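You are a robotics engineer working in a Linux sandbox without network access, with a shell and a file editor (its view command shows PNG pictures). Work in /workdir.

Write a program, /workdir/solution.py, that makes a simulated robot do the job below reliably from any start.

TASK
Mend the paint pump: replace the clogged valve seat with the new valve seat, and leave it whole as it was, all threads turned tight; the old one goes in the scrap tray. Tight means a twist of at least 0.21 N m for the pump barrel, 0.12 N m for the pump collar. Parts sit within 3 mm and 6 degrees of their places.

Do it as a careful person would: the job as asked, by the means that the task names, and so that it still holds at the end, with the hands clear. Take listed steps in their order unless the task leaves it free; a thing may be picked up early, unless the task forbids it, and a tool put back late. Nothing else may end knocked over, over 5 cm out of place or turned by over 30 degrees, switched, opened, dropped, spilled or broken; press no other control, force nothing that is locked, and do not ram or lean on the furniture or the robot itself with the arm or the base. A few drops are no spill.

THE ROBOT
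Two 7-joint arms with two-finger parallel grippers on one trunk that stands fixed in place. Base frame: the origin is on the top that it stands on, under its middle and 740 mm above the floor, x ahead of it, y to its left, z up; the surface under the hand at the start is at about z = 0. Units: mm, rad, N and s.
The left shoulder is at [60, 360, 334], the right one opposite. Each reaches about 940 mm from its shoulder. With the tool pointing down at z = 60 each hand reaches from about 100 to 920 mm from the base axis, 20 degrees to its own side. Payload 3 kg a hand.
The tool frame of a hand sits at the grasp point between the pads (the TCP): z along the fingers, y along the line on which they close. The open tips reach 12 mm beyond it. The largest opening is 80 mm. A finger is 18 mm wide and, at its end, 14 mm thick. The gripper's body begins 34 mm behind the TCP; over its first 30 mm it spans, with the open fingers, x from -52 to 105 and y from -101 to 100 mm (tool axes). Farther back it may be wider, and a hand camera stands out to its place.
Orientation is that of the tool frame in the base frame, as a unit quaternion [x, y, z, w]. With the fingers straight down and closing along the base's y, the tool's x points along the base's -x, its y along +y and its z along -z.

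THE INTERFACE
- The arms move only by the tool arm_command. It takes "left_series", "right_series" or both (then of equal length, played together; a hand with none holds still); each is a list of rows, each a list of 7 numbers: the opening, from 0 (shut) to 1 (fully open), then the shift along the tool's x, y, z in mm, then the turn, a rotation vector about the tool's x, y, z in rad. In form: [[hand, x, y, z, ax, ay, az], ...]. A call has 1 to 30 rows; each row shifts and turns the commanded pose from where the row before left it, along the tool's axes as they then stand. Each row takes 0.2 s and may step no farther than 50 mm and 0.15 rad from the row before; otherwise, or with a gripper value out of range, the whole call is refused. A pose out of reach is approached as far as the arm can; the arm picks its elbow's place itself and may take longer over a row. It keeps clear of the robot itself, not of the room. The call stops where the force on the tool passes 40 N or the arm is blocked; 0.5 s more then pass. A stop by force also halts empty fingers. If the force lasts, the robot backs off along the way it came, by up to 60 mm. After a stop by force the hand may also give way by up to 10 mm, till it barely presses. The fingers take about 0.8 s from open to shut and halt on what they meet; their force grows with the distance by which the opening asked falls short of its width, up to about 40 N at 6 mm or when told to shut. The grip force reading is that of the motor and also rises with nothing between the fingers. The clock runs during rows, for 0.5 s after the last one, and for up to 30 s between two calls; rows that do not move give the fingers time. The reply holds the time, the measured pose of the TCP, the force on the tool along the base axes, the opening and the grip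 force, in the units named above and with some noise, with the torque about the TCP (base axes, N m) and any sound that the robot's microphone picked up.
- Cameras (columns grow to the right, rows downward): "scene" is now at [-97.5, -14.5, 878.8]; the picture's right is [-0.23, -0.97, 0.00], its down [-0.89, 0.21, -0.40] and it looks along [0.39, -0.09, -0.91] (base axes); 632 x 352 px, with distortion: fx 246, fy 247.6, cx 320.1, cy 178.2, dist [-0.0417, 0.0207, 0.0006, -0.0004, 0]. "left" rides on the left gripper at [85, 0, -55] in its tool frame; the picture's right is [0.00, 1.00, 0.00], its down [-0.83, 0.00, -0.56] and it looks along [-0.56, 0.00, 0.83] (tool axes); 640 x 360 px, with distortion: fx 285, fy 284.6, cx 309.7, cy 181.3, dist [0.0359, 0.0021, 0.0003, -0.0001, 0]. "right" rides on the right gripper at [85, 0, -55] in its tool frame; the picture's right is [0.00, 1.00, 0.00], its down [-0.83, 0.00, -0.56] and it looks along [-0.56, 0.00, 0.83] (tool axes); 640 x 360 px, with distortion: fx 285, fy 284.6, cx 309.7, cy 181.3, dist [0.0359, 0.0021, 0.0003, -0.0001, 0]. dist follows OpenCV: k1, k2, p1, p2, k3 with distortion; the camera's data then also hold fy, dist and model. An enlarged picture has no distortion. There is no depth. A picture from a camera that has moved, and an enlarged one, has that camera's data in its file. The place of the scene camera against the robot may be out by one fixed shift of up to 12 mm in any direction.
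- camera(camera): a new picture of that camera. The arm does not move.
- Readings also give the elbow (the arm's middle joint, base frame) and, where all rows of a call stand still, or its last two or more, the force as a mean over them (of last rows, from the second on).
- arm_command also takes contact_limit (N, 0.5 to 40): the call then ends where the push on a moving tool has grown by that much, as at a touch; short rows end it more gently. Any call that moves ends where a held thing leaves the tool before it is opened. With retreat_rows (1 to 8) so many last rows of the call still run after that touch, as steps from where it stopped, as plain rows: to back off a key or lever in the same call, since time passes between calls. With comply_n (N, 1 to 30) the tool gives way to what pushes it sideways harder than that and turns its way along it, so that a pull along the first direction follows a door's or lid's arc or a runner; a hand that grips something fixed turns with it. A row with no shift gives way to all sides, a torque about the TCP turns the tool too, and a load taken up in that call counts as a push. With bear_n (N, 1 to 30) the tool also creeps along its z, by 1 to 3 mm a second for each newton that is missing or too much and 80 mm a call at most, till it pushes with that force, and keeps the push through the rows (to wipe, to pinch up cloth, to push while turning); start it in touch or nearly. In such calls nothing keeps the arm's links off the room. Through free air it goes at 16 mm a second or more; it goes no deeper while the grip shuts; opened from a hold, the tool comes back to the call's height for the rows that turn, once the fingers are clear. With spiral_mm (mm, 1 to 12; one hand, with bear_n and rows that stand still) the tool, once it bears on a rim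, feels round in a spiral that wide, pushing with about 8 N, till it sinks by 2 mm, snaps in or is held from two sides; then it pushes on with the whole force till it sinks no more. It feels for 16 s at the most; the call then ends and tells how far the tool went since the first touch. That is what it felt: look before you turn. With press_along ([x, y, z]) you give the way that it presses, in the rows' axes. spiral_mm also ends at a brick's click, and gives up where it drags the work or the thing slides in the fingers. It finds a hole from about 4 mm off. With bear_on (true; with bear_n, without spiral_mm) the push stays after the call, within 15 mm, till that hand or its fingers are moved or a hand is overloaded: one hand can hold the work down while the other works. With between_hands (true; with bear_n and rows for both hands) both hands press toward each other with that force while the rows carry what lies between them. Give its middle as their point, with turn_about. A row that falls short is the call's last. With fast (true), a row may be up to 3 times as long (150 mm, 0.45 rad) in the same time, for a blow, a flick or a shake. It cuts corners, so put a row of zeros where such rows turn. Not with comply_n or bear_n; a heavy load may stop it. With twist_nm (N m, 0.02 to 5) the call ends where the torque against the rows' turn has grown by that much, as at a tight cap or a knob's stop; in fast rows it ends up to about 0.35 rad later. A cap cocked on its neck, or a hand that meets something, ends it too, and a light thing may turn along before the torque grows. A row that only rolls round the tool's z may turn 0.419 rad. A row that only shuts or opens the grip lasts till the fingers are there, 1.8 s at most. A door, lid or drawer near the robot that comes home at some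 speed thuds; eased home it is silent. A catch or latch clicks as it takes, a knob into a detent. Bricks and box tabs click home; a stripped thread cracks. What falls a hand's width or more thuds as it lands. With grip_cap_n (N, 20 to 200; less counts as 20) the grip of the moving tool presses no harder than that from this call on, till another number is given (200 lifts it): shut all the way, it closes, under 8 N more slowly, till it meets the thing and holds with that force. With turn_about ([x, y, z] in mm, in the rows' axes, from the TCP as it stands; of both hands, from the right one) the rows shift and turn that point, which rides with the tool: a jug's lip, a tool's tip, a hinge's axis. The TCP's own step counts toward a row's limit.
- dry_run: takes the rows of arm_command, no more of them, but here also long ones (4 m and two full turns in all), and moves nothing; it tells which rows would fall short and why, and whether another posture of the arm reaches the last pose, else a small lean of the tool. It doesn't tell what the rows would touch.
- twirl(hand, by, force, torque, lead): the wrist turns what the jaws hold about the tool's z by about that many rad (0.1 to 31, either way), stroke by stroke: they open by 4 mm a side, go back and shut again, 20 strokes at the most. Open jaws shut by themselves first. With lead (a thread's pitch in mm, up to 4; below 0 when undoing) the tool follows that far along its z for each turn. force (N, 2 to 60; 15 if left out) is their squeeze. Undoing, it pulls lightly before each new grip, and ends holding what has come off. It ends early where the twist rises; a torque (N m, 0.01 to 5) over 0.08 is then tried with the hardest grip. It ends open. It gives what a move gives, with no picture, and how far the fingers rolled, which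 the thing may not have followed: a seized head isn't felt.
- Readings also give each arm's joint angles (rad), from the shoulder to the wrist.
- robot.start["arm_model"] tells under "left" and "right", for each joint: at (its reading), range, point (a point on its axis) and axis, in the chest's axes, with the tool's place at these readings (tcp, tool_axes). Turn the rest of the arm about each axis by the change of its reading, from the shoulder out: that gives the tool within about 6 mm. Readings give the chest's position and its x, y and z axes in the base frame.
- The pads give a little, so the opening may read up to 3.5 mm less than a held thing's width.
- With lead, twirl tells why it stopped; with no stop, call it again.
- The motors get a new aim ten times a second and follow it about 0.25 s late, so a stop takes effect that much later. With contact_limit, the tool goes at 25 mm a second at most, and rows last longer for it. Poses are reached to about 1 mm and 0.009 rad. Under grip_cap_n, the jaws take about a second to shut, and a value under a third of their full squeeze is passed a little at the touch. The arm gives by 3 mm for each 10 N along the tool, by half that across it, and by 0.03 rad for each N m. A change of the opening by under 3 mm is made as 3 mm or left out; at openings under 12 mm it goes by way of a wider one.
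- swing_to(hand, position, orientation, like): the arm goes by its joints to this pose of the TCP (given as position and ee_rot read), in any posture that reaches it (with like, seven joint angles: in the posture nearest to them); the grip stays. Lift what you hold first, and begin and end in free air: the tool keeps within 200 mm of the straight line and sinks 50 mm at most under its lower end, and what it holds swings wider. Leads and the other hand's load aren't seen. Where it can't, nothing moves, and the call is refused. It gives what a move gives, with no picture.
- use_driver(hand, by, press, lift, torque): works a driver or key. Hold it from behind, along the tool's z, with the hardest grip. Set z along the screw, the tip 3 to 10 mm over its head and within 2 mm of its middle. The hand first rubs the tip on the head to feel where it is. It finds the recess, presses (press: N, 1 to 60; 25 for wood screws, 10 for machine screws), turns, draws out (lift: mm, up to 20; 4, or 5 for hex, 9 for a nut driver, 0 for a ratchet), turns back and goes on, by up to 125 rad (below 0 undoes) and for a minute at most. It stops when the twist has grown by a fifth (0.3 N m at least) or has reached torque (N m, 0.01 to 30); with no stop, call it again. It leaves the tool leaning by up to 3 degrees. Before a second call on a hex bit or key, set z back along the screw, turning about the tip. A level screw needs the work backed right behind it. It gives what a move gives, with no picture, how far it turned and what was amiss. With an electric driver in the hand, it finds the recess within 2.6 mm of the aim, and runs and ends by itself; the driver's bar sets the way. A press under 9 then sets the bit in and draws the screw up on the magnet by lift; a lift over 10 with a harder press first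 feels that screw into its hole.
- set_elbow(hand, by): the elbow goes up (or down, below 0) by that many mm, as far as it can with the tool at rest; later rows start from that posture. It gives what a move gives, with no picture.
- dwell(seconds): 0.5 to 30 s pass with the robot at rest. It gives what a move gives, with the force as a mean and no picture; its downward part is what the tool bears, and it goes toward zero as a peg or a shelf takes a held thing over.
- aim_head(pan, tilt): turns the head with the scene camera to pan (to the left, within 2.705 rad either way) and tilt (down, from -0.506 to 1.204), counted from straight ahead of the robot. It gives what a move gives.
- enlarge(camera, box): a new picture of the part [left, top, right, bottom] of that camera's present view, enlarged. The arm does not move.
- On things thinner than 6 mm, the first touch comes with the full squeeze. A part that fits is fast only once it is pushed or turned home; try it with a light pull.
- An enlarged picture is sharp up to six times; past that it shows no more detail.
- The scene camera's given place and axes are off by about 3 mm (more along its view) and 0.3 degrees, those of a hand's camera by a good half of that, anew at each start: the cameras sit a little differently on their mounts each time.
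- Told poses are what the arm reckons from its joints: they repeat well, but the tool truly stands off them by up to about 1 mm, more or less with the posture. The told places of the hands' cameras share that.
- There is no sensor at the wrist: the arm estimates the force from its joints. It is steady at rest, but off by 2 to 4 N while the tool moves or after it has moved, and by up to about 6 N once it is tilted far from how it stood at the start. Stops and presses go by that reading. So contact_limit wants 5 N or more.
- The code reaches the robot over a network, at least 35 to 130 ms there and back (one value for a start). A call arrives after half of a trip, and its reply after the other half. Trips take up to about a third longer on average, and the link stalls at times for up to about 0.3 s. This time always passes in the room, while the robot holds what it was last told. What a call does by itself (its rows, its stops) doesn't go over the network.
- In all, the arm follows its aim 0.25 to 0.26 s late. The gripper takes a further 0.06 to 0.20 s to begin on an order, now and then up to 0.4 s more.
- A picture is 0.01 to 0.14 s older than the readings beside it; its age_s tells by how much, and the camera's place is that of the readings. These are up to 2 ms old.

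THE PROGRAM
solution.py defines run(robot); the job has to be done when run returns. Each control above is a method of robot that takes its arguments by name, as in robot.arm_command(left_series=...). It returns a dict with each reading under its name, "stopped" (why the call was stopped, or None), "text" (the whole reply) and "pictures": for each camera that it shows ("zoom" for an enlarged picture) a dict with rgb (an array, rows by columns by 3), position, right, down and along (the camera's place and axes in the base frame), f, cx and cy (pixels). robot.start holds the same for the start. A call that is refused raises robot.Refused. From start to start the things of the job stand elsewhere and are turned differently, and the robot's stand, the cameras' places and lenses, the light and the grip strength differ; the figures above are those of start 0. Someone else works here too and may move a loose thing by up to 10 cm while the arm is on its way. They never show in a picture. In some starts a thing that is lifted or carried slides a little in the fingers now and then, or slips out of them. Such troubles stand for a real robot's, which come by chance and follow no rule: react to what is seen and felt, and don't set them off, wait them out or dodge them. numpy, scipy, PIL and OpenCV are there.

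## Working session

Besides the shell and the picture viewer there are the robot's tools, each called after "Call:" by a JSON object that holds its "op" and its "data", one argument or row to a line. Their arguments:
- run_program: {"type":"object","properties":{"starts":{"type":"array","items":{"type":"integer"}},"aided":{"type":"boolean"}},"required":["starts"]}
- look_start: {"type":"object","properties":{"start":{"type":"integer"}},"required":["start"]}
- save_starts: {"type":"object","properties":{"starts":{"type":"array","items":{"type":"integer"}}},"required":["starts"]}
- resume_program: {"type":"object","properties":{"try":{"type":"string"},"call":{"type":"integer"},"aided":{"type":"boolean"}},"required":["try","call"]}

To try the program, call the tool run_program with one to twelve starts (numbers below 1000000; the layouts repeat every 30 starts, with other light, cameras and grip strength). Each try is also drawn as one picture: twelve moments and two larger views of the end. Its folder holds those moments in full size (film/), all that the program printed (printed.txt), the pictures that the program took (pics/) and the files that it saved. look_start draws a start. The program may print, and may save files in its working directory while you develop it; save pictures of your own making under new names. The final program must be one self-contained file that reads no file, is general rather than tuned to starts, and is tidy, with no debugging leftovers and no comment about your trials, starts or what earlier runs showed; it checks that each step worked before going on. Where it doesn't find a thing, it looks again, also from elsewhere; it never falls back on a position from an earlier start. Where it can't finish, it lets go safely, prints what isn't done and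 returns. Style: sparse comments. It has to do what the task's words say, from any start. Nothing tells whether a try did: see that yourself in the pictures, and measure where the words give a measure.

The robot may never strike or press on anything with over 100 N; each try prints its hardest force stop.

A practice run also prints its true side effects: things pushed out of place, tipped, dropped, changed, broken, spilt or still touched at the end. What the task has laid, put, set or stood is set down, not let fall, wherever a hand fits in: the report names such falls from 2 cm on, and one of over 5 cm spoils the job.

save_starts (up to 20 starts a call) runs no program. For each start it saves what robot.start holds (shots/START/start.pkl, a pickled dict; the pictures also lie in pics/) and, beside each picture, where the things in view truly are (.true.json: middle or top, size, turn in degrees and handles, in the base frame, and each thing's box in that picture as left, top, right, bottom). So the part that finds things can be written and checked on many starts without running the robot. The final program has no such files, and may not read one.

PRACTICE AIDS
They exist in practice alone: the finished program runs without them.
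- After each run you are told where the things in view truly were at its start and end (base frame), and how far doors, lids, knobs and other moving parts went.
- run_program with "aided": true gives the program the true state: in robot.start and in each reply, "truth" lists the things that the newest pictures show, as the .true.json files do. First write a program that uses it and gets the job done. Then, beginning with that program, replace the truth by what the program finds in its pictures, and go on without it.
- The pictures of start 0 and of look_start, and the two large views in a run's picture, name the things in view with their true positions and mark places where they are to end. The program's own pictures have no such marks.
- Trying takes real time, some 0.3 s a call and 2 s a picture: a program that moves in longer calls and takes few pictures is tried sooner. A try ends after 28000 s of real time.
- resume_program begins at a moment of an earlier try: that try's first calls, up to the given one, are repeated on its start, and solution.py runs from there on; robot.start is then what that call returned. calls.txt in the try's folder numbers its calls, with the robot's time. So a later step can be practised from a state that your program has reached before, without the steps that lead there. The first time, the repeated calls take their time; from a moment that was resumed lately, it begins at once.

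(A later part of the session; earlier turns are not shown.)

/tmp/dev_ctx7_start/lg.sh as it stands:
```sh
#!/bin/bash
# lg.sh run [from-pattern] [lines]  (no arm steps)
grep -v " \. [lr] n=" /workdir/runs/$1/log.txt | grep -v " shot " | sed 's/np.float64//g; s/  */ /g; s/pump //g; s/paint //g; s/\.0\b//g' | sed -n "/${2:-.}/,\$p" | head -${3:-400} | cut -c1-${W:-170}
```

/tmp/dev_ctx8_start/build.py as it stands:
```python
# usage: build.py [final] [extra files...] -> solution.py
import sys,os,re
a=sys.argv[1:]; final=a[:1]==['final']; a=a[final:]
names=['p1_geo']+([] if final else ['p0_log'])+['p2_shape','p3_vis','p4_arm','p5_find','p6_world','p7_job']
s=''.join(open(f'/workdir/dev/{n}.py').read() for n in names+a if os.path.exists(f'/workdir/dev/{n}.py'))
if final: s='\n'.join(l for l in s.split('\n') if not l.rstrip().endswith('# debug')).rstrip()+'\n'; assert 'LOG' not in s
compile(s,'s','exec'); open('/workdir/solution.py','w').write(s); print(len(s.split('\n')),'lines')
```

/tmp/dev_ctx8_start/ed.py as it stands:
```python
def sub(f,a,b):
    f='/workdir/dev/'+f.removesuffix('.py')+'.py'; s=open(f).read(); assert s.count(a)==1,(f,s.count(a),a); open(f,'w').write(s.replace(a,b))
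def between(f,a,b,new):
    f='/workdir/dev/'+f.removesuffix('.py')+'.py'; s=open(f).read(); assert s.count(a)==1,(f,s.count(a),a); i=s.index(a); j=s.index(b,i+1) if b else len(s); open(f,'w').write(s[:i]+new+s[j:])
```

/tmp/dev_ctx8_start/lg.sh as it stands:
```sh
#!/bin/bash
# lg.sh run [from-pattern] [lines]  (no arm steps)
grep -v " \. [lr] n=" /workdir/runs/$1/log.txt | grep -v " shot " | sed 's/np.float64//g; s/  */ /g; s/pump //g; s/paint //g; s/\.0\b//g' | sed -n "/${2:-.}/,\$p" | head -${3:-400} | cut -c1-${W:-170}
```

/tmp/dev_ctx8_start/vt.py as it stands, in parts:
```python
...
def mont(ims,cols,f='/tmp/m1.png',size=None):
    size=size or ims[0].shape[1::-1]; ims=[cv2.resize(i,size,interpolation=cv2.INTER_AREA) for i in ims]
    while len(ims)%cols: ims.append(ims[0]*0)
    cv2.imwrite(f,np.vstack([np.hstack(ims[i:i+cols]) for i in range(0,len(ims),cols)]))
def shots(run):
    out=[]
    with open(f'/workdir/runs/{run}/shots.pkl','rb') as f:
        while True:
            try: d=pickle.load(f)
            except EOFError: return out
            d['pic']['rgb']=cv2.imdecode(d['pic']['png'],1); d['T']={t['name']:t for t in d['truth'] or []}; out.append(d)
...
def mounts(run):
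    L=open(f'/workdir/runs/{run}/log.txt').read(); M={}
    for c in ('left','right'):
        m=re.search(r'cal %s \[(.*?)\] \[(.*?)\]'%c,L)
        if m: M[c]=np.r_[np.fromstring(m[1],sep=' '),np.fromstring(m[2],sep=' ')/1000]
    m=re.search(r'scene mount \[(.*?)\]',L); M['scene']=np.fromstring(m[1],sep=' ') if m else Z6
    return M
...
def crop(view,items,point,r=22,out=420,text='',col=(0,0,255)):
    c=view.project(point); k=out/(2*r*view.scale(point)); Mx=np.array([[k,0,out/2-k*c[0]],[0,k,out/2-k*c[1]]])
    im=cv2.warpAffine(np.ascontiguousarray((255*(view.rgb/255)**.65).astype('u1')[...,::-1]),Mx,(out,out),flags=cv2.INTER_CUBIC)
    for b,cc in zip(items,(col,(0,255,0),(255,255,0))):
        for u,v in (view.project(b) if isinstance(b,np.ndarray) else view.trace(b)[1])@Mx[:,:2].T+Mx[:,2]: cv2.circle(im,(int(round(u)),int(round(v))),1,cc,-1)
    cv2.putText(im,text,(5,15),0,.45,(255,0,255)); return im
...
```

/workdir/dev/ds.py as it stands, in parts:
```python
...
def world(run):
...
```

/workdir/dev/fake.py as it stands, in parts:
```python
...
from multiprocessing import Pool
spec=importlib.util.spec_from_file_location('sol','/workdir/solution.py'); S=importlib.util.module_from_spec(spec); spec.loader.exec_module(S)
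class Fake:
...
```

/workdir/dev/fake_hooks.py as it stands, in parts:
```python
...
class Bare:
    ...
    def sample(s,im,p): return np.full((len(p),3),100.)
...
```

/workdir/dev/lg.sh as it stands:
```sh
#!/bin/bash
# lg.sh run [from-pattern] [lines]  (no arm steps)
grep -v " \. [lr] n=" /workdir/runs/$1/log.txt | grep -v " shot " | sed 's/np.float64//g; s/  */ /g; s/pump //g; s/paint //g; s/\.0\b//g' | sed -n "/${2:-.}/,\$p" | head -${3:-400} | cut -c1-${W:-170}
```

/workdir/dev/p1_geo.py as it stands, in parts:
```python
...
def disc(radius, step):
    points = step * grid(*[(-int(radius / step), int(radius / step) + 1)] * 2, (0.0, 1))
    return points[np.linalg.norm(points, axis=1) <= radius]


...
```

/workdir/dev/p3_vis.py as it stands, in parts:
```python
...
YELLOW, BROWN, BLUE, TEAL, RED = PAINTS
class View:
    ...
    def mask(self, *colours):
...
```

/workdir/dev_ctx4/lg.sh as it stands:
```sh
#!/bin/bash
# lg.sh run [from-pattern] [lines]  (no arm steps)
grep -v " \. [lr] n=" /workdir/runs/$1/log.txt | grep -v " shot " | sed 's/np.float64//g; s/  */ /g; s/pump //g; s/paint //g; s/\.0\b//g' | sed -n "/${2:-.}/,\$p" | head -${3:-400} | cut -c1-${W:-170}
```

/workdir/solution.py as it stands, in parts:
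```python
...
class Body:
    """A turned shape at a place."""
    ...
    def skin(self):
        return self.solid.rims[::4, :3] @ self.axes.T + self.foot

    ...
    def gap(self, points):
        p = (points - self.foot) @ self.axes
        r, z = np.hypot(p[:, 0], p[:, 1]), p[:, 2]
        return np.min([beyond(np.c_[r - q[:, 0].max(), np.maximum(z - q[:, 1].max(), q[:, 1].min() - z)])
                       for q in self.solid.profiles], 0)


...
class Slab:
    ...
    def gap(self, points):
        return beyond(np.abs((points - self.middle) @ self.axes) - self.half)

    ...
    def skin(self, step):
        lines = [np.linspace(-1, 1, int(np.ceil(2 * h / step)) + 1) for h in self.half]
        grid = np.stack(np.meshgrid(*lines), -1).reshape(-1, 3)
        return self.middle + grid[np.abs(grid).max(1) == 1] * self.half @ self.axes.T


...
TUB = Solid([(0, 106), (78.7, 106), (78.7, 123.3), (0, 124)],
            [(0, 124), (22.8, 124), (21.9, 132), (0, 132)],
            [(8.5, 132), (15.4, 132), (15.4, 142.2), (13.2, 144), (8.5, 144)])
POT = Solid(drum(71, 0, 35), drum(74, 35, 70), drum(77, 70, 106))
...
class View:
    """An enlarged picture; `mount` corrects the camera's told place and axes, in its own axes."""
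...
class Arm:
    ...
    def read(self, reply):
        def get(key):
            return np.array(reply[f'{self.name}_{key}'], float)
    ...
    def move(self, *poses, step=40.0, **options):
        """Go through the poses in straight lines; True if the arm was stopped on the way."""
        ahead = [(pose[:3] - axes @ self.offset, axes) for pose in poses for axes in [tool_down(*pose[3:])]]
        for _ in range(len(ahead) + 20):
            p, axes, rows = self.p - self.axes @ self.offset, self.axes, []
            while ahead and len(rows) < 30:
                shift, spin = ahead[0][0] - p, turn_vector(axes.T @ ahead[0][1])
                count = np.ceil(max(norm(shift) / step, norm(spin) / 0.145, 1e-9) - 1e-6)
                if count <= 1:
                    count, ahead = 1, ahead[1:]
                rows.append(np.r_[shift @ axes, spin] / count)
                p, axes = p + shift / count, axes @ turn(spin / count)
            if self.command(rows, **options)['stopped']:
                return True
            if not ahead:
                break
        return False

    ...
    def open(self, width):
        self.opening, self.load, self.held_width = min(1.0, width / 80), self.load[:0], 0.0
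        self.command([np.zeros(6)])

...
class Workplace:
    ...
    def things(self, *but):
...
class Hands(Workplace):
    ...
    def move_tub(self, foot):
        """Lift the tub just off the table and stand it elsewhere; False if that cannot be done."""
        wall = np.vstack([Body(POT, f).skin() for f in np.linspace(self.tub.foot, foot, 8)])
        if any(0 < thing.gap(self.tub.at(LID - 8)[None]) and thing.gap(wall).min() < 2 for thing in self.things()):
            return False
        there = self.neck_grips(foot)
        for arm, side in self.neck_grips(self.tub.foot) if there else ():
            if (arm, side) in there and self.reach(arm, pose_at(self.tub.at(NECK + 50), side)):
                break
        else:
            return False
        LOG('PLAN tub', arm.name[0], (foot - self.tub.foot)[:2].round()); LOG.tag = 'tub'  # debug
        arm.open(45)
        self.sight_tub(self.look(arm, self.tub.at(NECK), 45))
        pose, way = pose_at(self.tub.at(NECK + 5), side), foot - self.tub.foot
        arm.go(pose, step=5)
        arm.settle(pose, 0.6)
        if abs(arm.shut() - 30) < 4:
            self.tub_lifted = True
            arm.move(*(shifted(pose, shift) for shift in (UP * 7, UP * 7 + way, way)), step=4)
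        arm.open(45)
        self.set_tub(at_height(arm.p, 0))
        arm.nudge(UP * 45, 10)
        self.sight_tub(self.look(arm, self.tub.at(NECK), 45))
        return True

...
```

Call:
{"op": "run_program", "data": {
  "starts": [60,61,66],
  "aided": true
}}

```text
start 60: the program ran to its end; ended at 709 s after 493 calls; force stops 0; side effects: none; picture: runs/038_start60/film.png
truly, at the start (base frame, mm): valve seat middle [371.0, -109.0, 10.0], turned 58.0 degrees; pump barrel middle [350.0, 100.0, 178.0], turned -90.0 degrees; pump collar middle [350.0, 100.0, 222.0], turned -90.0 degrees; pump head middle [350.0, 79.0, 270.0], turned -90.0 degrees; pump scrap top [188.0, -114.0, 4.0], turned -144.0 degrees; leaflet middle [615.0, 11.0, 133.0], turned -88.0 degrees; paint tub middle [350.0, 100.0, 72.0], turned -90.0 degrees; easel back leg middle [953.0, 301.0, 553.0], turned to -0.0 degrees (shut 0.0, open 30.0)
truly, at the end (base frame, mm): pump plunger middle [350.0, 101.0, 236.0], turned -89.0 degrees; pump barrel middle [350.0, 101.0, 186.0], turned -88.0 degrees; pump collar middle [350.0, 101.0, 230.0], turned -88.0 degrees; pump head middle [351.0, 80.0, 270.0], turned -89.0 degrees; clogged valve seat middle [187.0, -116.0, 14.0], turned -91.0 degrees; pump scrap top [188.0, -114.0, 4.0], turned -144.0 degrees; paint tub middle [350.0, 101.0, 72.0], turned -90.0 degrees; leaflet middle [615.0, 11.0, 133.0], turned -88.0 degrees; scrap tray middle [188.0, -114.0, 14.0], turned -144.0 degrees
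truly, parts that move: easel back leg turns from 0 (shut) to 30 (open) degrees: -0 at the start, -0 to -0 on the way, -0 at the end
barrel set on; stopping here
['INJECT drop old seat [300. -3. 222.]', "TROUBLE a part slipped from the left hand ['mend:2072', 'scr", "TROUBLE the new seat is not where it was ['mend:2075', 'inse"]

start 61: the program ran to its end; ended at 1388 s after 654 calls; force stops 0; side effects: none; picture: runs/038_start61/film.png
truly, at the start (base frame, mm): valve seat middle [119.0, -14.0, 10.0], turned -70.0 degrees; pump barrel middle [300.0, 50.0, 178.0], turned -90.0 degrees; pump collar middle [300.0, 50.0, 222.0], turned -90.0 degrees; pump head middle [300.0, 29.0, 270.0], turned -90.0 degrees; pump scrap top [180.0, -144.0, 4.0], turned -80.0 degrees; leaflet middle [589.0, -190.0, 133.0], turned -90.0 degrees; easel back leg middle [903.0, 251.0, 553.0], turned to -0.0 degrees (shut 0.0, open 30.0)
truly, at the end (base frame, mm): valve seat middle [119.0, -14.0, 10.0], turned -70.0 degrees; steel poppet middle [299.0, 51.0, 159.0], turned -91.0 degrees; poppet cage middle [331.0, 44.0, 141.0], turned -115.0 degrees; spring middle [371.0, 49.0, 134.0], turned -106.0 degrees; pump barrel middle [288.0, 211.0, 46.0], turned 38.0 degrees; pump collar middle [288.0, 211.0, 90.0], turned 38.0 degrees; pump head middle [282.0, 192.0, 112.0], turned -108.0 degrees; clogged valve seat middle [299.0, 51.0, 146.0], turned -91.0 degrees; pump scrap top [180.0, -144.0, 4.0], turned -80.0 degrees
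truly, parts that move: easel back leg turns from 0 (shut) to 30 (open) degrees: -0 at the start, -0 to -0 on the way, -0 at the end
Not done: the cage is not to be found; the old seat is not in the scrap tray; the new seat is not fitted; the pump is not whole; the threads are not known to be tight
['INJECT drop cage [354. 50. 190.]', "TROUBLE a part slipped from the left hand ['mend:2070', 'set", "TROUBLE the cage is not to be found ['find_lost:1311', 'sear", "TROUBLE the cage is not to be found ['find_lost:1311', 'sear", "TROUBLE the cage is not to be found ['find_lost:1311', 'sear", "TROUBLE the cage is not to be found ['find_lost:1311', 'sear"]

start 66: the program ran to its end; ended at 803 s after 499 calls; force stops 0; side effects: pump valve old was dropped, not set down; picture: runs/038_start66/film.png
truly, at the start (base frame, mm): valve seat middle [169.0, 157.0, 10.0], turned 17.0 degrees; pump barrel middle [300.0, 150.0, 178.0], turned -90.0 degrees; pump collar middle [300.0, 150.0, 222.0], turned -90.0 degrees; pump head middle [300.0, 129.0, 270.0], turned -90.0 degrees; pump scrap top [174.0, -61.0, 4.0], turned -166.0 degrees; leaflet middle [562.0, -113.0, 133.0], turned -99.0 degrees
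truly, at the end (base frame, mm): pump plunger middle [300.0, 153.0, 236.0], turned -87.0 degrees; pump barrel middle [300.0, 153.0, 186.0], turned -100.0 degrees; pump collar middle [300.0, 153.0, 230.0], turned -100.0 degrees; pump head middle [301.0, 132.0, 270.0], turned -87.0 degrees; clogged valve seat middle [172.0, -63.0, 14.0], turned -41.0 degrees; pump scrap top [174.0, -61.0, 4.0], turned -166.0 degrees; paint tub middle [300.0, 153.0, 72.0], turned -88.0 degrees; scrap tray middle [174.0, -61.0, 14.0], turned -166.0 degrees; leaflet middle [562.0, -113.0, 133.0], turned -99.0 degrees
barrel set on; stopping here
['INJECT drop cage [355. 152. 165.]', "TROUBLE a part slipped from the right hand ['mend:2070', 'se", 'INJECT drop old seat [170. -63. 100.]', "TROUBLE a part slipped from the right hand ['mend:2072', 'sc"]
```

```bash
cd /workdir; dev/lg.sh 038_start61 INJECT 70; cat /tmp/v6.out; cat /tmp/fz_near.out
```

```text
 336.7 INJECT drop cage [354. 50. 190.]
 340.6 TROUBLE a part slipped from the left hand ['mend:2070', 'set_aside:1654', 'set_down:1575', 'carry:1530', 'reach:1036', 'travel:733', 'go:708', 'move:701', 'command
 355.4 leaflet (array([ 499.5, -189. , 0. ]), (-0.0224999999999994)) tray (array([ 179.25, -145.5 , 0. ]), (1.7499999999999998))
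 366.1 tub [300.64 50.86] 0.82 [('tub', [300, 50, 72], -90, 0)]
 366.1 stack spring [-0.01 0.09 14.14] 0 0 [('spring', [371, 49, 134], -106, 90)]
 366.1 stack cage [-0.32 0.22 -0.44] 2 0 [('poppet cage', [331, 44, 141], -115, 142)]
 366.1 stack poppet [-0.52 0.13 0.38] 1 0.83 [('steel poppet', [299, 51, 159], -91, 0)]
 372.6 identify cage [339.51 45.04 124. ] [(90, (0.41)), (0, (0.39)), (90, (0.33)), (90, (0.33))]
 380.2 identify cage [325.99 47.49 124. ] [(90, (0.33)), (90, (0.33)), (90, (0.3)), (90, (0.28))]
 391.1 not it cage [327.09 48.84 141.5 ] [(0, (0.22)), (90, (0.21)), (90, (0.2)), (90, (0.19)), (90, (0.19))] [('poppet cage', [331, 44, 141], -115, 142)]
 403.7 identify cage [309.79 39.98 168. ] [(180, (0.33)), (0, (0.33)), (90, (0.3)), (90, (0.3))]
 411.1 identify cage [294.93 42.78 168. ] [(90, (0.22)), (180, (0.21)), (90, (0.06)), (0, (0))]
 411.1 not it cage [298.14 39.88 180.45] [(90, (0.22)), (180, (0.21)), (90, (0.06)), (0, (0)), (90, (0))] [('poppet cage', [331, 44, 141], -115, 142)]
 457.6 tuck right [-0.84 -0.63 -0.01 2.36 -0. 1.41 -0.05] [ 300.23 -630.47 449.9 ]
 558.4 TROUBLE the cage is not to be found ['find_lost:1311', 'search:1235']
 558.4 leaflet (array([ 499.5, -188.5, 0. ]), (-0.0249999999999994)) tray (array([ 179.25, -145.5 , 0. ]), (1.7499999999999998))
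 635.9 tub [300.41 51.16] 0.83 [('tub', [300, 50, 72], -90, 0)]
 635.9 stack spring [ 0.12 -0.2 -0.23] 0 0 [('spring', [371, 49, 134], -106, 90)]
 635.9 stack cage [-0.3 0.21 -0.36] 2 0 [('poppet cage', [331, 44, 141], -115, 142)]
 635.9 stack poppet [-0.65 0.31 0.42] 0 0.84 [('steel poppet', [299, 51, 159], -91, 0)]
 642.2 identify cage [339.51 45.04 124. ] [(90, (0.41)), (0, (0.38)), (90, (0.33)), (90, (0.33))]
 651.2 identify cage [325.98 47.52 124. ] [(90, (0.35)), (90, (0.32)), (90, (0.27)), (90, (0.27))]
 662.2 not it cage [325.87 48.67 141.5 ] [(0, (0.22)), (90, (0.21)), (90, (0.2)), (90, (0.2)), (90, (0.19))] [('poppet cage', [331, 44, 141], -115, 142)]
 674.3 identify cage [309.79 39.25 168. ] [(180, (0.34)), (0, (0.33)), (90, (0.3)), (90, (0.29))]
 681.7 identify cage [294.95 42.76 168. ] [(90, (0.23)), (180, (0.22)), (90, (0.17)), (90, (0.07))]
 681.7 not it cage [298.1 39.97 180.45] [(90, (0.23)), (180, (0.22)), (90, (0.17)), (90, (0.07)), (0, (0))] [('poppet cage', [331, 44, 141], -115, 142)]
 880 TROUBLE the cage is not to be found ['find_lost:1311', 'search:1235']
 880 leaflet (array([ 499.5, -188.5, 0. ]), (-0.0249999999999994)) tray (array([ 180. , -145.5, 0. ]), (1.7374999999999998))
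 895.1 tub [300.51 51. ] 0.83 [('tub', [300, 50, 72], -90, 0)]
 895.1 stack spring [ 0.1 -0.09 15. ] 1 0 [('spring', [371, 49, 134], -106, 90)]
 895.1 stack cage [-0.19 0.31 -0.55] 2 0 [('poppet cage', [331, 44, 141], -115, 142)]
 895.1 stack poppet [-0.67 0.28 0.35] 0 0.84 [('steel poppet', [299, 51, 159], -91, 0)]
 902.1 identify cage [339.51 45.04 124. ] [(90, (0.41)), (0, (0.4)), (90, (0.33)), (90, (0.33))]
 912 identify cage [326. 47.46 124. ] [(90, (0.36)), (90, (0.34)), (90, (0.33)), (90, (0.28))]
 922.8 not it cage [326.68 48.53 141.5 ] [(0, (0.22)), (90, (0.21)), (90, (0.21)), (90, (0.21)), (90, (0.2))] [('poppet cage', [331, 44, 141], -115, 142)]
 934.6 identify cage [309.79 39.25 168. ] [(180, (0.34)), (0, (0.33)), (90, (0.31)), (90, (0.28))]
 941.8 identify cage [294.8 42.86 168. ] [(180, (0.24)), (90, (0.22)), (0, (0)), (90, (0))]
 941.8 not it cage [293.45 30.61 185.5 ] [(180, (0.24)), (90, (0.22)), (0, (0)), (90, (0)), (90, (0))] [('poppet cage', [331, 44, 141], -115, 142)]
1122.9 TROUBLE the cage is not to be found ['find_lost:1311', 'search:1235']
1122.9 leaflet (array([ 499.5, -188.5, 0. ]), (-0.02249999999999949)) tray (array([ 180. , -144.75, 0. ]), (1.7249999999999999))
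1136.1 tub [300.59 50.87] 0.82 [('tub', [300, 50, 72], -90, 0)]
1136.1 stack spring [-0.07 0.41 -0.13] 1 0.03 [('spring', [371, 49, 134], -106, 90)]
1136.1 stack cage [-0.21 0.29 -0.5 ] 1 0 [('poppet cage', [331, 44, 141], -115, 142)]
1136.1 stack poppet [-0.67 0.13 0.45] 1 0.83 [('steel poppet', [299, 51, 159], -91, 0)]
1142.5 identify cage [339.51 45.04 124. ] [(90, (0.4)), (0, (0.39)), (90, (0.33)), (90, (0.32))]
1149.7 identify cage [325.97 47.45 124. ] [(90, (0.33)), (90, (0.32)), (90, (0.32)), (90, (0.32))]
1162.2 not it cage [325.66 48.73 141.5 ] [(0, (0.22)), (90, (0.21)), (90, (0.21)), (90, (0.2)), (90, (0.2))] [('poppet cage', [331, 44, 141], -115, 142)]
1173.9 identify cage [309.79 39.25 168. ] [(0, (0.34)), (180, (0.33)), (90, (0.31)), (90, (0.29))]
1181 identify cage [299.49 44.17 168. ] [(90, (0.24)), (180, (0.23)), (0, (0.22)), (90, (0.2))]
1181 not it cage [299.42 38.29 180.45] [(90, (0.24)), (180, (0.23)), (0, (0.22)), (90, (0.2)), (90, (0.18))] [('poppet cage', [331, 44, 141], -115, 142)]
1220.7 tuck right [-0.84 -0.63 -0. 2.36 -0.01 1.41 -0.05] [ 300.03 -630.17 450.1 ]
1291.6 TROUBLE the cage is not to be found ['find_lost:1311', 'search:1235']
old 50 true pct [0.   0.36 0.47 0.56] false 12 over .3: 1 of them not a part 1
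   T 75 49 ring -1 0 0 MISSED 1.8
   T 79 43 tile -1 0 0 MISSED 1.5
   T 93 41 tile -1 0 0 MISSED 1.5
   T 93 46 lidti -1 0 0 MISSED 1.5
   T 93 49 ring -1 0 0 MISSED 2.6
   T 93 52 close -1 0 0 MISSED 4.2
   F 78 45 tile 0 0.31 0.39 [] 90 0 [ 742. -296.   12.] 1.3 1.0
   F 76 46 tile 0 0.37 0.26 [] 90 180 [571. 705.  12.] 1.4 1.4
   F 91 48 tile 3 0.18 0.26 [] 90 60 [757. 573.  12.] 1.1 1.1
   F 91 45 tile 0 0.37 0.25 [] 112 60 [562. 670.  12.] 1.2 1.2
   F 91 48 tile 0 0.38 0.24 [] 90 60 [580. 679.  12.] 1.2 1.2
   F 93 52 close 0 0.18 0.0 ['new'] 0 0 [317. 140. 134.] 3.7 3.3
poppet 53 true pct [0.29 0.38 0.45 0.5 ] false 907 over .3: 168 of them not a part 100
   T 77 48 lidti 2 0.67 0.2 ['poppet'] 180 90 [234. -86.   9.] 1.3 0.6
   T 94 74 close 0 0.47 0.26 ['poppet'] 90 90 [177.  88.   8.] 4.1 1.4
   T 90 51 ring 0 0.56 0.28 ['poppet'] 0 90 [448.  98.   9.] 1.7 0.8
   T 79 53 close 0 0.49 0.29 ['poppet'] 0 90 [437. -43.   9.] 4.1 0.8
   T 74 58 ring 0 0.7 0.3 ['poppet'] 90 0 [349. 153. 132.] 2.3 0.9
   T 94 61 tile 0 0.78 0.34 ['poppet'] 90 90 [171.  89.   8.] 1.5 2.3
   F 74 49 tile 1 0.81 0.52 ['cage', 'old'] 0 0 [305. 101. 133.] 1.6 1.0
   F 74 57 lidti 3 0.72 0.5 ['cage', 'old'] 0 0 [305. 101. 133.] 1.4 1.0
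   F 79 44 tile 1 0.85 0.48 ['spring'] 90 90 [402. 335.   8.] 1.4 0.7
   F 79 48 lidti 1 0.83 0.48 ['spring'] 90 90 [399. 340.   8.] 1.3 0.8
   F 79 48 lidti 5 0.76 0.48 ['spring'] 90 90 [399. 340.   8.] 1.2 0.7
   F 74 62 close 5 0.27 0.37 [] 90 0 [365.  66.   8.] 2.5 0.9
   F 76 55 close 2 0.5 0.35 ['spring'] 90 90 [399. 122.   8.] 3.9 0.9
   F 74 62 close 3 0.41 0.34 [] 0 0 [310. 158. 153.] 4.3 0.9
spring 29 true pct [0.2  0.31 0.38 0.42] false 472 over .3: 38 of them not a part 30
   T 75 37 tile 1 0.25 0.15 ['spring'] 90 90 [56. 23. 10.] 1.4 1.6
   T 91 43 tile 0 0.68 0.18 ['spring', 'cage'] 90 90 [289. -44.  10.] 1.4 3.6
   T 78 43 tile 5 0.34 0.23 ['spring'] 90 90 [423. 122.  10.] 1.5 1.5
   T 91 44 tile 4 0.66 0.25 ['spring', 'cage'] 90 90 [289. -44.  10.] 1.4 3.5
   T 75 52 close 0 0.73 0.3 ['spring'] 90 90 [60. 20. 10.] 4.2 1.7
   T 76 50 lidti 4 0.53 0.3 ['spring'] 0 90 [389. 123.  15.] 1.2 1.4
   F 78 48 lidti 0 0.87 0.41 [] 0 90 [287. 144. 159.] 1.5 1.6
   F 78 48 lidti 1 0.86 0.4 [] 0 90 [286. 143. 159.] 1.5 1.6
   F 91 49 lidti 0 0.86 0.4 [] 0 90 [281.  51. 159.] 1.5 6.0
   F 91 49 lidti 1 0.83 0.4 [] 0 90 [281.  51. 159.] 1.5 8.0
   F 76 50 lidti 0 0.84 0.39 [] 0 90 [237.  94. 159.] 1.5 1.5
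   F 76 54 close 1 0.58 0.25 ['poppet'] 90 90 [429. 173.  10.] 4.6 1.4
   F 92 54 close 1 0.51 0.18 ['poppet'] 0 90 [347. 153.  15.] 3.7 5.4
   F 79 52 close 2 0.33 0.17 ['cage'] 0 90 [441. 318.  15.] 4.0 1.7
0 L0 new [89. 24.] r92 t0 FAIL (seat cannot be reached) (seat cannot be reached) (seat cannot be reached) (seat cannot be reached) (seat cannot be reached)  cpu 70 kes l [ 80 150] kes l [ 80 150] kes l [ 80 150] kes l [ 80 150]
1 L1 new [76. 97.] r123 t180 ok cpu 82 l [ 0 47 -29] l [ 30 9 -31] l [-45 -17 -75] l [0 0 0]
2 L2 new [ 38. -85.] r93 t90 FAIL (eat cannot be stood up) (eat cannot be stood up) (eat cannot be stood up) (eat cannot be stood up) (eat cannot be stood up)  cpu 29 kes l [ 50 150] kes l [ 50 150] kes l [ 50 150] kes l [ 50 150]
3 L3 new [ 30. -86.] r91 t180 FAIL (eat cannot be stood up) (eat cannot be stood up) (eat cannot be stood up) (eat cannot be stood up) (eat cannot be stood up)  cpu 257 kes l [ 70 150] kes l [ 70 150] kes l [ 70 150] kes l [ 70 150]
4 L4 new [ 32. -91.] r97 t0 FAIL (seat cannot be reached) (seat cannot be reached) (seat cannot be reached) (seat cannot be reached) (seat cannot be reached)  cpu 97 kes l [60 40] kes l [60 40] kes l [60 40] kes l [60 40]
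5 L5 pop [-116.  -12.] r116 t90 FAIL (pet cannot be stood up) (pet cannot be stood up) (pet cannot be stood up) (pet cannot be stood up) (pet cannot be stood up)  cpu 68 kes l [ 80 150] kes l [ 80 150] kes l [ 80 150] kes l [ 80 150]
6 L6 pop [-65.  70.] r95 t90 FAIL (pet cannot be stood up) (pet cannot be stood up) (pet cannot be stood up) (pet cannot be stood up) (pet cannot be stood up)  cpu 32 kes l [ 60 150] kes l [ 60 150] kes l [ 60 150] kes l [ 60 150]
7 L7 pop [  21. -119.] r120 t180 ok cpu 63 l [300 47 -19] l [-60 0 -90] l [0 0 0]
8 L8 pop [-53. 113.] r124 t90 FAIL (pet cannot be stood up) (pet cannot be stood up) (pet cannot be stood up) (pet cannot be stood up) (pet cannot be stood up)  cpu 247 kes l [ 80 150] kes l [ 80 150] kes l [ 80 150] kes l [ 80 150]
9 L9 pop [-73. -57.] r93 t180 FAIL (pet cannot be stood up) (pet cannot be stood up) (pet cannot be stood up) (pet cannot be stood up) (pet cannot be stood up)  cpu 110 kes l [ 80 150] kes l [ 80 150] kes l [ 80 150] kes l [ 80 150]
10 L10 cag [ 43. -78.] r89 t90 FAIL (age cannot be stood up) (age cannot be stood up) (age cannot be stood up) (age cannot be stood up) (age cannot be stood up)  cpu 17 kes r [ 50 140] kes r [ 50 140] kes r [ 50 140] kes r [ 50 140]
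11 L11 cag [-82. -62.] r102 t180 FAIL (age cannot be stood up) (age cannot be stood up) (age cannot be stood up) (age cannot be stood up) (age cannot be stood up)  cpu 68 kes l [ 60 150] kes l [ 60 150] kes l [ 60 150] kes l [ 60 150]
12 L12 cag [ 45. 114.] r123 t0 FAIL (cage cannot be reached) (cage cannot be reached) (cage cannot be reached) (cage cannot be reached) (cage cannot be reached)  cpu 36 kes l [ 60 150] kes l [ 60 150] kes l [ 60 150] kes l [ 60 150]
13 L13 cag [  46. -109.] r118 t180 ok cpu 35 l [270 47 -19] l [-90 0 -90] l [0 0 0]
14 L14 cag [-27. -92.] r96 t90 FAIL (age cannot be stood up) (age cannot be stood up) (age cannot be stood up) (age cannot be stood up) (age cannot be stood up)  cpu 14 kes l [60 70] kes l [60 70] kes l [60 70] kes l [60 70]
15 L15 spr [-66.  96.] r117 t0 ok cpu 6 l [75 53 53]
16 L16 spr [82. 56.] r99 t90 FAIL (ing cannot be stood up) (ing cannot be stood up) (ing cannot be stood up) (ing cannot be stood up) (ing cannot be stood up)  cpu 30 r [0 0 0] kes l [ 50 150] r [0 0 0] r [0 0 0] kes l [ 50 150] r [0 0 0] r [0 0 0] kes l [ 50 150] r [0 0 0] r [0 0 0] kes l [ 50 150] r [0 0 0] r [0 0 0]
17 L17 spr [-88.  42.] r97 t0 FAIL (ring cannot be reached) (ring cannot be reached) (ring cannot be reached) (ring cannot be reached) (ring cannot be reached)  cpu 53 r [0 0 0] kes l [ 60 150] r [0 0 0] r [0 0 0] kes l [ 60 150] r [0 0 0] r [0 0 0] kes l [ 60 150] r [0 0 0] r [0 0 0] kes l [ 60 150] r [0 0 0] r [0 0 0]
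18 L18 spr [-22. 110.] r112 t0 FAIL (ring cannot be reached) (ring cannot be reached) (ring cannot be reached) (ring cannot be reached) (ring cannot be reached)  cpu 66 r [0 0 0] kes l [ 60 150] r [0 0 0] r [0 0 0] kes l [ 60 150] r [0 0 0] r [0 0 0] kes l [ 60 150] r [0 0 0] r [0 0 0] kes l [ 60 150] r [0 0 0] r [0 0 0]
19 L19 spr [-19. 120.] r122 t90 FAIL (ing cannot be stood up) (ing cannot be stood up) (ing cannot be stood up) (ing cannot be stood up) (ing cannot be stood up)  cpu 33 l [0 0 0] kes l [ 70 150] l [0 0 0] l [0 0 0] kes l [ 70 150] l [0 0 0] l [0 0 0] kes l [ 70 150] l [0 0 0] l [0 0 0] kes l [ 70 150] l [0 0 0] l [0 0 0]
20 L0 new [73. 70.] r101 t58 FAIL (eat cannot be stood up) (eat cannot be stood up) (eat cannot be stood up) (eat cannot be stood up) (eat cannot be stood up)  cpu 18 kes l [ 80 150] kes l [ 80 150] kes l [ 80 150] kes l [ 80 150]
21 L1 new [ -26. -104.] r107 t58 ok cpu 10 l [108 -30 -30] l [-120 0 -58] l [15 0 0]
22 L2 new [75. 47.] r89 t58 FAIL (eat cannot be stood up) (eat cannot be stood up) (eat cannot be stood up) (eat cannot be stood up) (eat cannot be stood up)  cpu 15 kes l [ 50 150] kes l [ 50 150] kes l [ 50 150] kes l [ 50 150]
23 L3 new [75. 79.] r109 t112 FAIL (eat cannot be stood up) (eat cannot be stood up) (eat cannot be stood up) (eat cannot be stood up) (eat cannot be stood up)  cpu 19 kes l [ 70 150] kes l [ 70 150] kes l [ 70 150] kes l [ 70 150]
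24 L4 new [-87. -45.] r98 t0 FAIL (seat cannot be reached) (seat cannot be reached) (seat cannot be reached) (seat cannot be reached) (seat cannot be reached)  cpu 43 kes l [60 40] kes l [60 40] kes l [60 40] kes l [60 40]
25 L5 pop [16. 78.] r80 t90 FAIL (pet cannot be stood up) (pet cannot be stood up) (pet cannot be stood up) (pet cannot be stood up) (pet cannot be stood up)  cpu 20 kes l [ 80 150] kes l [ 80 150] kes l [ 80 150] kes l [ 80 150]
26 L6 pop [82. 37.] r91 t90 FAIL (pet cannot be stood up) (pet cannot be stood up) (pet cannot be stood up) (pet cannot be stood up) (pet cannot be stood up)  cpu 18 kes l [ 60 150] kes l [ 60 150] kes l [ 60 150] kes l [ 60 150]
27 L7 pop [68. 65.] r94 t90 FAIL (pet cannot be stood up) (pet cannot be stood up) (pet cannot be stood up) (pet cannot be stood up) (pet cannot be stood up)  cpu 22 kes l [ 70 150] kes l [ 70 150] kes l [ 70 150] kes l [ 70 150]
28 L8 pop [  13. -119.] r120 t180 ok cpu 47 l [255 47 -19] l [75 -9 81] l [30 0 0]
29 L9 pop [-102.  -13.] r103 t90 FAIL (pet cannot be stood up) (pet cannot be stood up) (pet cannot be stood up) (pet cannot be stood up) (pet cannot be stood up)  cpu 19 kes l [ 80 150] kes l [ 80 150] kes l [ 80 150] kes l [ 80 150]
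30 L10 cag [83. 55.] r99 t90 FAIL (age cannot be stood up) (age cannot be stood up) (age cannot be stood up) (age cannot be stood up) (age cannot be stood up)  cpu 19 kes r [ 50 140] kes r [ 50 140] kes r [ 50 140] kes r [ 50 140]
31 L11 cag [-41. 117.] r124 t0 FAIL (cage cannot be reached) (cage cannot be reached) (cage cannot be reached) (cage cannot be reached) (cage cannot be reached)  cpu 61 kes l [ 60 150] kes l [ 60 150] kes l [ 60 150] kes l [ 60 150]
32 L12 cag [-76.  73.] r106 t0 FAIL (cage cannot be reached) (cage cannot be reached) (cage cannot be reached) (cage cannot be reached) (cage cannot be reached)  cpu 45 kes l [ 60 150] kes l [ 60 150] kes l [ 60 150] kes l [ 60 150]
33 L13 cag [ 89. -56.] r106 t0 FAIL (cage cannot be reached) (cage cannot be reached) (cage cannot be reached) (cage cannot be reached) (cage cannot be reached)  cpu 49 kes l [ 70 150] kes l [ 70 150] kes l [ 70 150] kes l [ 70 150]
34 L14 cag [  5. 119.] r119 t0 FAIL (cage cannot be reached) (cage cannot be reached) (cage cannot be reached) (cage cannot be reached) (cage cannot be reached)  cpu 55 kes l [60 70] kes l [60 70] kes l [60 70] kes l [60 70]
35 L15 spr [ 93. -39.] r101 t0 FAIL (ring cannot be reached) (ring cannot be reached) (ring cannot be reached) (ring cannot be reached) (ring cannot be reached)  cpu 76 l [0 0 0] kes l [ 80 150] l [0 0 0] l [0 0 0] kes l [ 80 150] l [0 0 0] l [0 0 0] kes l [ 80 150] l [0 0 0] l [0 0 0] kes l [ 80 150] l [0 0 0] l [0 0 0]
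36 L16 spr [ 78. -59.] r98 t90 FAIL (ing cannot be stood up) (ing cannot be stood up) (ing cannot be stood up) (ing cannot be stood up) (ing cannot be stood up)  cpu 39 r [0 0 0] kes l [ 50 150] r [0 0 0] r [0 0 0] kes l [ 50 150] r [0 0 0] r [0 0 0] kes l [ 50 150] r [0 0 0] r [0 0 0] kes l [ 50 150] r [0 0 0] r [0 0 0]
37 L17 spr [100.  46.] r110 t90 FAIL (ing cannot be stood up) (ing cannot be stood up) (ing cannot be stood up) (ing cannot be stood up) (ing cannot be stood up)  cpu 52 r [0 0 0] kes l [ 60 150] r [0 0 0] r [0 0 0] kes l [ 60 150] r [0 0 0] r [0 0 0] kes l [ 60 150] r [0 0 0] r [0 0 0] kes l [ 60 150] r [0 0 0] r [0 0 0]
38 L18 spr [-16. -90.] r91 t0 ok cpu 10 l [270 53 53]
39 L19 spr [68. 79.] r104 t0 FAIL (ring cannot be reached) (ring cannot be reached) (ring cannot be reached) (ring cannot be reached) (ring cannot be reached)  cpu 76 l [0 0 0] kes l [ 70 150] l [0 0 0] l [0 0 0] kes l [ 70 150] l [0 0 0] l [0 0 0] kes l [ 70 150] l [0 0 0] l [0 0 0] kes l [ 70 150] l [0 0 0] l [0 0 0]
```

```bash
cd /workdir; dev/lg.sh 038_start60 INJECT 60; cat dev/vt.py
```

```text
 391 INJECT drop old seat [300. -3. 222.]
 394.2 TROUBLE a part slipped from the left hand ['mend:2072', 'scrap:1671', 'fetch:1668', 'carry:1530', 'reach:1036', 'travel:733', 'go:708', 'move:701', 'command2:2208'
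 410.1 leaflet (array([525.5, 9. , 0. ]), (0.03500000000000063)) tray (array([ 188. , -115.25, 0. ]), (0.625))
 420.8 tub [351.85 101.97] 0.8 [('tub', [350, 101, 72], -89, 0)]
 420.8 stack old seat [-0.08 -0.1 -0.83] 0 0 [('clogged valve seat', [336, 61, 134], -91, 0)]
 427.5 identify old seat [333.47 60.3 124. ] [(0, (0.61)), (180, (0.47)), (58, (0.34)), (112, (0.33))]
 436.4 identify old seat [335.05 61.09 124. ] [(0, (0.6)), (58, (0.37)), (180, (0.37)), (58, (0.36))]
 436.4 found old seat [337.61 63.1 134. ] [(0, (0.6)), (58, (0.37)), (180, (0.37)), (58, (0.36)), (112, (0.35))] [('clogged valve seat', [336, 61, 134], -91, 0)]
 436.4 PLAN strokes l [ 80. 150.]
 443.3 PLAN old l [30. 0. 0.]
 445.3 follow [-0.03 -0.39 0. ] 0.62
 445.3 take old seat [337.58 62.71 134. ] True [('clogged valve seat', [336, 61, 134], -91, 0)]
 453.2 follow [-0.04 0.34 0. ] 0.45
 453.2 gripped [-0.14 0.32 0. ] 18
 459.5 held old seat [-0.8 0.33 0.85] tilt -0.9 [0.52 0.63 0.64]
 459.5 tray 307 1
 465.4 set down old seat 0.6
 467.9 follow [0.56 0.36 0. ] 0.68
 471.5 PLAN new l [30. 0. 0.]
 473.4 follow [4.93 1.09 0. ] 0.02
 473.4 take new seat [ 370.76 -109.34 10. ] False [('valve seat', [287, -58, 10], 60, 0)]
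 473.4 TROUBLE the new seat is not where it was ['mend:2075', 'insert:1689', 'fetch:1661', 'take:1481']
 495.9 leaflet (array([525. , 8.5, 0. ]), (0.03750000000000063)) tray (array([ 187.25, -115.25, 0. ]), (0.6375))
 506 tub [351.58 102.11] 0.8 [('tub', [350, 101, 72], -89, 0)]
 506 stack new seat [ 0.08 -0.03 1.08] 2 0 [('valve seat', [287, -58, 10], 60, 0)]
 511.9 identify new seat [283.1 -58.22 0. ] [(0, (0.69)), (180, (0.62)), (58, (0.45)), (58, (0.44))]
 519.6 identify new seat [285.04 -59.46 0. ] [(0, (0.76)), (58, (0.42)), (180, (0.41)), (112, (0.41))]
 519.6 found new seat [286.9 -58.24 10. ] [(0, (0.76)), (58, (0.42)), (180, (0.41)), (112, (0.41)), (58, (0.41))] [('valve seat', [287, -58, 10], 60, 0)]
 519.6 PLAN strokes l [ 80. 150.]
 526.2 PLAN new r [30. 0. 0.]
 528.4 follow [-0.15 -0.36 0. ] 0.82
 528.4 take new seat [286.75 -58.6 10. ] True [('valve seat', [287, -58, 10], 60, 0)]
 534.5 follow [ 0.57 -0.05 0. ] 0.66
 534.5 gripped [-0.47 -0.33 0. ] 17.6
 541.7 held new seat [0. 0. 0.] tilt 0 [0.87 0.8 0.74]
 544.2 held new seat [0. 0. 0.] tilt 0 [0.83 0.76 0.64]
 544.2 tub [349.74 100.37] 0.66 [('tub', [350, 101, 72], -89, 0)]
 551.9 insert new seat -0 [ 0.37 -0.07 136. ]
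 554.4 tub [349.58 100.45] 0.83 [('tub', [350, 101, 72], -89, 0)]
 554.4 stack new seat [-0.86 -0.41 1.71] 1 0.87 [('valve seat', [350, 101, 146], 60, 0)]
 557.4 PLAN pop r [30. 0. 0.]
 559.8 follow [ 0.56 -0.32 0. ] 0.81
 559.8 take poppet [312.26 61.71 133. ] True [('steel poppet', [312, 62, 133], -90, 0)]
 575.7 follow [0.58 0.18 0. ] 0.57
 575.7 gripped [-0.59 -0.13 -0. ] 14.4
 580.6 held poppet [ 0.17 -0.07 -0.83] tilt 1.1 [0.19 0.65 0.6 ]
 583.1 held poppet [0. 0. 0.] tilt -0 [0.66 0.58 0.58]
 583.1 tub [349.69 100.37] 0.78 [('tub', [350, 101, 72], -89, 0)]
 588.5 insert poppet 0.2 [ -0.13 0.35 150.26]
 591.1 tub [349.82 100.6 ] 0.83 [('tub', [350, 101, 72], -89, 0)]
 591.1 stack poppet [-0.94 -0.96 1.37] 2 0.93 [('steel poppet', [349, 100, 159], -92, 0)]
 594.1 PLAN cag r [30. 0. 0.]
 596.2 follow [ 0.42 -0.19 0. ] 0.89
 596.2 take cage [389.3 138.98 141.5 ] True [('poppet cage', [390, 139, 142], -83, 0)]
 605.5 follow [-0.02 -0.01 0. ] 0.84
 605.5 gripped [0.03 0. 0. ] 24.4
 611.1 held cage [0. 0. 0.] tilt 0 [0.77 0.71 0.68]
 613.8 held cage [0. 0. 0.] tilt 0 [0.75 0.7 0.68]
 613.8 tub [349.62 100.28] 0.82 [('tub', [350, 101, 72], -89, 0)]
 621.5 insert cage -0 [ 0.12 0.73 147. ]
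import os,pickle,glob,json,sys,time
exec(''.join(open(f'/workdir/dev/{n}.py').read() for n in ('p1_geo','p2_shape','p3_vis','p4_arm','p5_find') if os.path.exists(f'/workdir/dev/{n}.py')))
np.set_printoptions(precision=2,suppress=True,linewidth=200)
Z6=np.zeros(6)
def loadpic(f):
    c=json.load(open(f[:-3]+'json')); c['rgb']=cv2.imread(f)[...,::-1]; return c
def draw(view,items,gamma=.7,s=1,text=''):
    im=np.ascontiguousarray((255*(view.rgb/255)**gamma).astype('u1')[...,::-1]); im=cv2.resize(im,None,fx=s,fy=s,interpolation=cv2.INTER_CUBIC)
    for b in items:
        for u,v in (view.project(b) if isinstance(b,np.ndarray) else view.trace(b)[1]): cv2.circle(im,(int((u+.5)*s),int((v+.5)*s)),0 if s<2 else 1,(0,0,255),-1)
    cv2.putText(im,text,(5,15),0,.5,(255,0,255)); return im
def mont(ims,cols,f='/tmp/m1.png',size=None):
    size=size or ims[0].shape[1::-1]; ims=[cv2.resize(i,size,interpolation=cv2.INTER_AREA) for i in ims]
    while len(ims)%cols: ims.append(ims[0]*0)
    cv2.imwrite(f,np.vstack([np.hstack(ims[i:i+cols]) for i in range(0,len(ims),cols)]))
def shots(run):
    out=[]
    with open(f'/workdir/runs/{run}/shots.pkl','rb') as f:
        while True:
            try: d=pickle.load(f)
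            except EOFError: return out
            d['pic']['rgb']=cv2.imdecode(d['pic']['png'],1); d['T']={t['name']:t for t in d['truth'] or []}; out.append(d)
def audit(pairs,reach=0.8,name=''):
    """per rim / flank residuals (mm): dr, dz"""
    D={}
    for view,b in pairs:
        local,px,n=view.trace(b)
        if not len(local): continue
        r=np.hypot(local[:,0],local[:,1]); rims={tuple(v) for v in np.vstack(b.solid.profiles).round(3)}
        sc=np.array([view.scale(p) for p in local@b.axes.T+b.foot]); off,w=view.edges(px,n,np.clip(reach*np.median(sc),2,14))
        J=[((view.project((local+d*.01)@b.axes.T+b.foot)-px)*n).sum(1)*100 for d in (local*[1,1,0]/r[:,None],UP)]
        for i in range(len(local)):
            k=(round(r[i],3),round(local[i,2],3))
            if k not in rims: k=('flank',int(np.searchsorted(np.unique(np.vstack(b.solid.profiles)[:,1]),local[i,2])),round(r[i]))
            D.setdefault(k,[]).append((J[0][i]/sc[i],J[1][i]/sc[i],off[i]/sc[i],w[i]))
    print(name)
    for k in sorted(D,key=lambda k:(k[0]=='flank',k[1])):
        a=np.array(D[k]); x=np.zeros(2)
        if len(a)<15: continue
        for it in range(20):
            w=a[:,3]/(1+((a[:,2]-a[:,:2]@x)/(.5 if it<8 else .15))**2)**2; x=np.linalg.solve(a[:,:2].T*w@a[:,:2]+.3*np.eye(2),a[:,:2].T*w@a[:,2])
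        e=a[:,2]-a[:,:2]@x; print('  ',*k,f'n={len(a)} trust={a[:,3].mean():.2f} dr={x[0]:.2f} dz={x[1]:.2f} inl={(a[:,3]*(abs(e)<.2)).sum()/a[:,3].sum():.2f}')
import re
def mounts(run):
    L=open(f'/workdir/runs/{run}/log.txt').read(); M={}
    for c in ('left','right'):
        m=re.search(r'cal %s \[(.*?)\] \[(.*?)\]'%c,L)
        if m: M[c]=np.r_[np.fromstring(m[1],sep=' '),np.fromstring(m[2],sep=' ')/1000]
    m=re.search(r'scene mount \[(.*?)\]',L); M['scene']=np.fromstring(m[1],sep=' ') if m else Z6
    return M
def toolof(view,n,cam):
    st=pickle.load(open(f'/workdir/shots/{n}/start.pkl','rb')); v0=View(st['pictures'][cam]); R=Rotation.from_quat(st[cam+'_ee_rot']).as_matrix()
    A=view.told_axes@(R.T@v0.told_axes).T; return view.told-A@(R.T@(v0.told-st[cam+'_position'])),A
def crop(view,items,point,r=22,out=420,text='',col=(0,0,255)):
    c=view.project(point); k=out/(2*r*view.scale(point)); Mx=np.array([[k,0,out/2-k*c[0]],[0,k,out/2-k*c[1]]])
    im=cv2.warpAffine(np.ascontiguousarray((255*(view.rgb/255)**.65).astype('u1')[...,::-1]),Mx,(out,out),flags=cv2.INTER_CUBIC)
    for b,cc in zip(items,(col,(0,255,0),(255,255,0))):
        for u,v in (view.project(b) if isinstance(b,np.ndarray) else view.trace(b)[1])@Mx[:,:2].T+Mx[:,2]: cv2.circle(im,(int(round(u)),int(round(v))),1,cc,-1)
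    cv2.putText(im,text,(5,15),0,.45,(255,0,255)); return im
def finger_plane(view,p,A,w):
    face=np.c_[np.full(1,0),np.zeros((1,2))]
    ys,zs=np.meshgrid(np.arange(3,17,.2)+w/2,np.arange(-2,11,1.0)); pts=np.stack([9+0*ys,ys,zs],-1)
    g=view.soft.mean(2); ds=np.arange(-5,5,.05); sc=[]
    if not view.shows(view.project(p+(pts*[1,-1,1]).reshape(-1,3)@A.T)).all(): return None
    for d in ds:
        a,b=(np.diff(view.sample(g,p+(pts*[1,k,1]+[0,d,0])@A.T),axis=1) for k in (1,-1))
        sc.append((a*b).sum()/np.sqrt((a*a).sum()*(b*b).sum()))
    return round(ds[np.argmax(sc)],2),round(max(sc),2)
```

```bash
cd /workdir; pkill -f fuzz.py; python3 - <<'E'
exec(open('dev/ed.py').read())
between('p6_world' if 0 else 'p7_job',"        wall = np.vstack([Body(POT, f)","            return False","""        wall = np.vstack([Body(POT, f).skin() for f in np.linspace(self.tub.foot, foot, 7)[1:]])
        if any(t.gap(wall).min() < 2.5 for t in self.things() if getattr(t, 'solid', None) not in (TUB, POT)):
""")
s=open('dev/fake.py').read().replace("'/workdir/solution.py'","os.environ.get('SOL','/workdir/solution.py')"); open('dev/fake.py','w').write(s)
E
python3 dev/build.py; cp solution.py /tmp/sol_fz.py; (SOL=/tmp/sol_fz.py OMP_NUM_THREADS=1 nohup sh -c 'python3 dev/fuzz.py near 0 20 > /tmp/fz_near.out 2>&1' >/dev/null 2>&1 &)
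cat > /tmp/a.py <<'E'
exec(open('/workdir/dev/vt.py').read())
run='038_start61'; S=shots(run); M=mounts(run); ims=[]
for k,s in enumerate(S):
    if s['tag'].startswith('inspect cage') and s['t']<415:
        v=View(s['pic'],M[s['cam']]); ims.append(crop(v,[],np.array([331,44,141.]),45,400,f"{k} {s['cam']} {v.eye.round()}"))
mont(ims,3)
E
rm -f /tmp/m1.png; python3 /tmp/a.py
```

```text
2174 lines
```

View /tmp/m1.png

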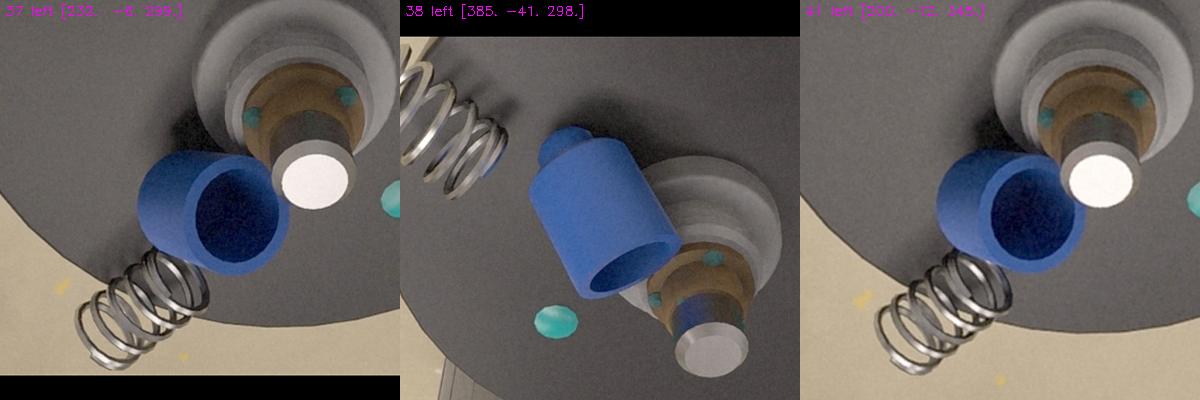

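```bash
cd /workdir; cat > /tmp/a.py <<'E'
exec(open('/workdir/dev/ds.py').read())
w,T,S=world('037_start93'); c=np.array(T['clogged valve seat']['centre'],float); print(T['clogged valve seat'],T['valve seat']['centre']); ims=[]
for k,s,v in S:
    if k in (46,49,52):
        ims.append(crop(v,[],c,30,300,f"{k} {s['cam']}"))
        rgb=v.sample(v.rgb,c+disc(5,1))*v.balance; print(np.median(cv2.cvtColor(np.float32(rgb[None]/255),cv2.COLOR_RGB2HSV)[0],0), v.balance)
        v.rgb=v.mask(BROWN)[...,None]*np.ones(3)*255; ims.append(crop(v,[],c,30,300))
mont(ims,6)
E
rm -f /tmp/m1.png; python3 /tmp/a.py
```

```text
{'name': 'clogged valve seat', 'centre': [350.0, 150.0, 146.0], 'size': [25.0, 25.0, 20.0], 'yaw': -91.0, 'tilt': 0, 'foot_top_z': [136.0, 156.0]} [311.0, 130.0, 134.0]
[221.1    0.75   0.28] [0.98 1.   1.01]
[222.1    0.77   0.35] [1.04 0.97 0.99]
[220.58   0.81   0.55] [1.04 0.97 0.99]
```

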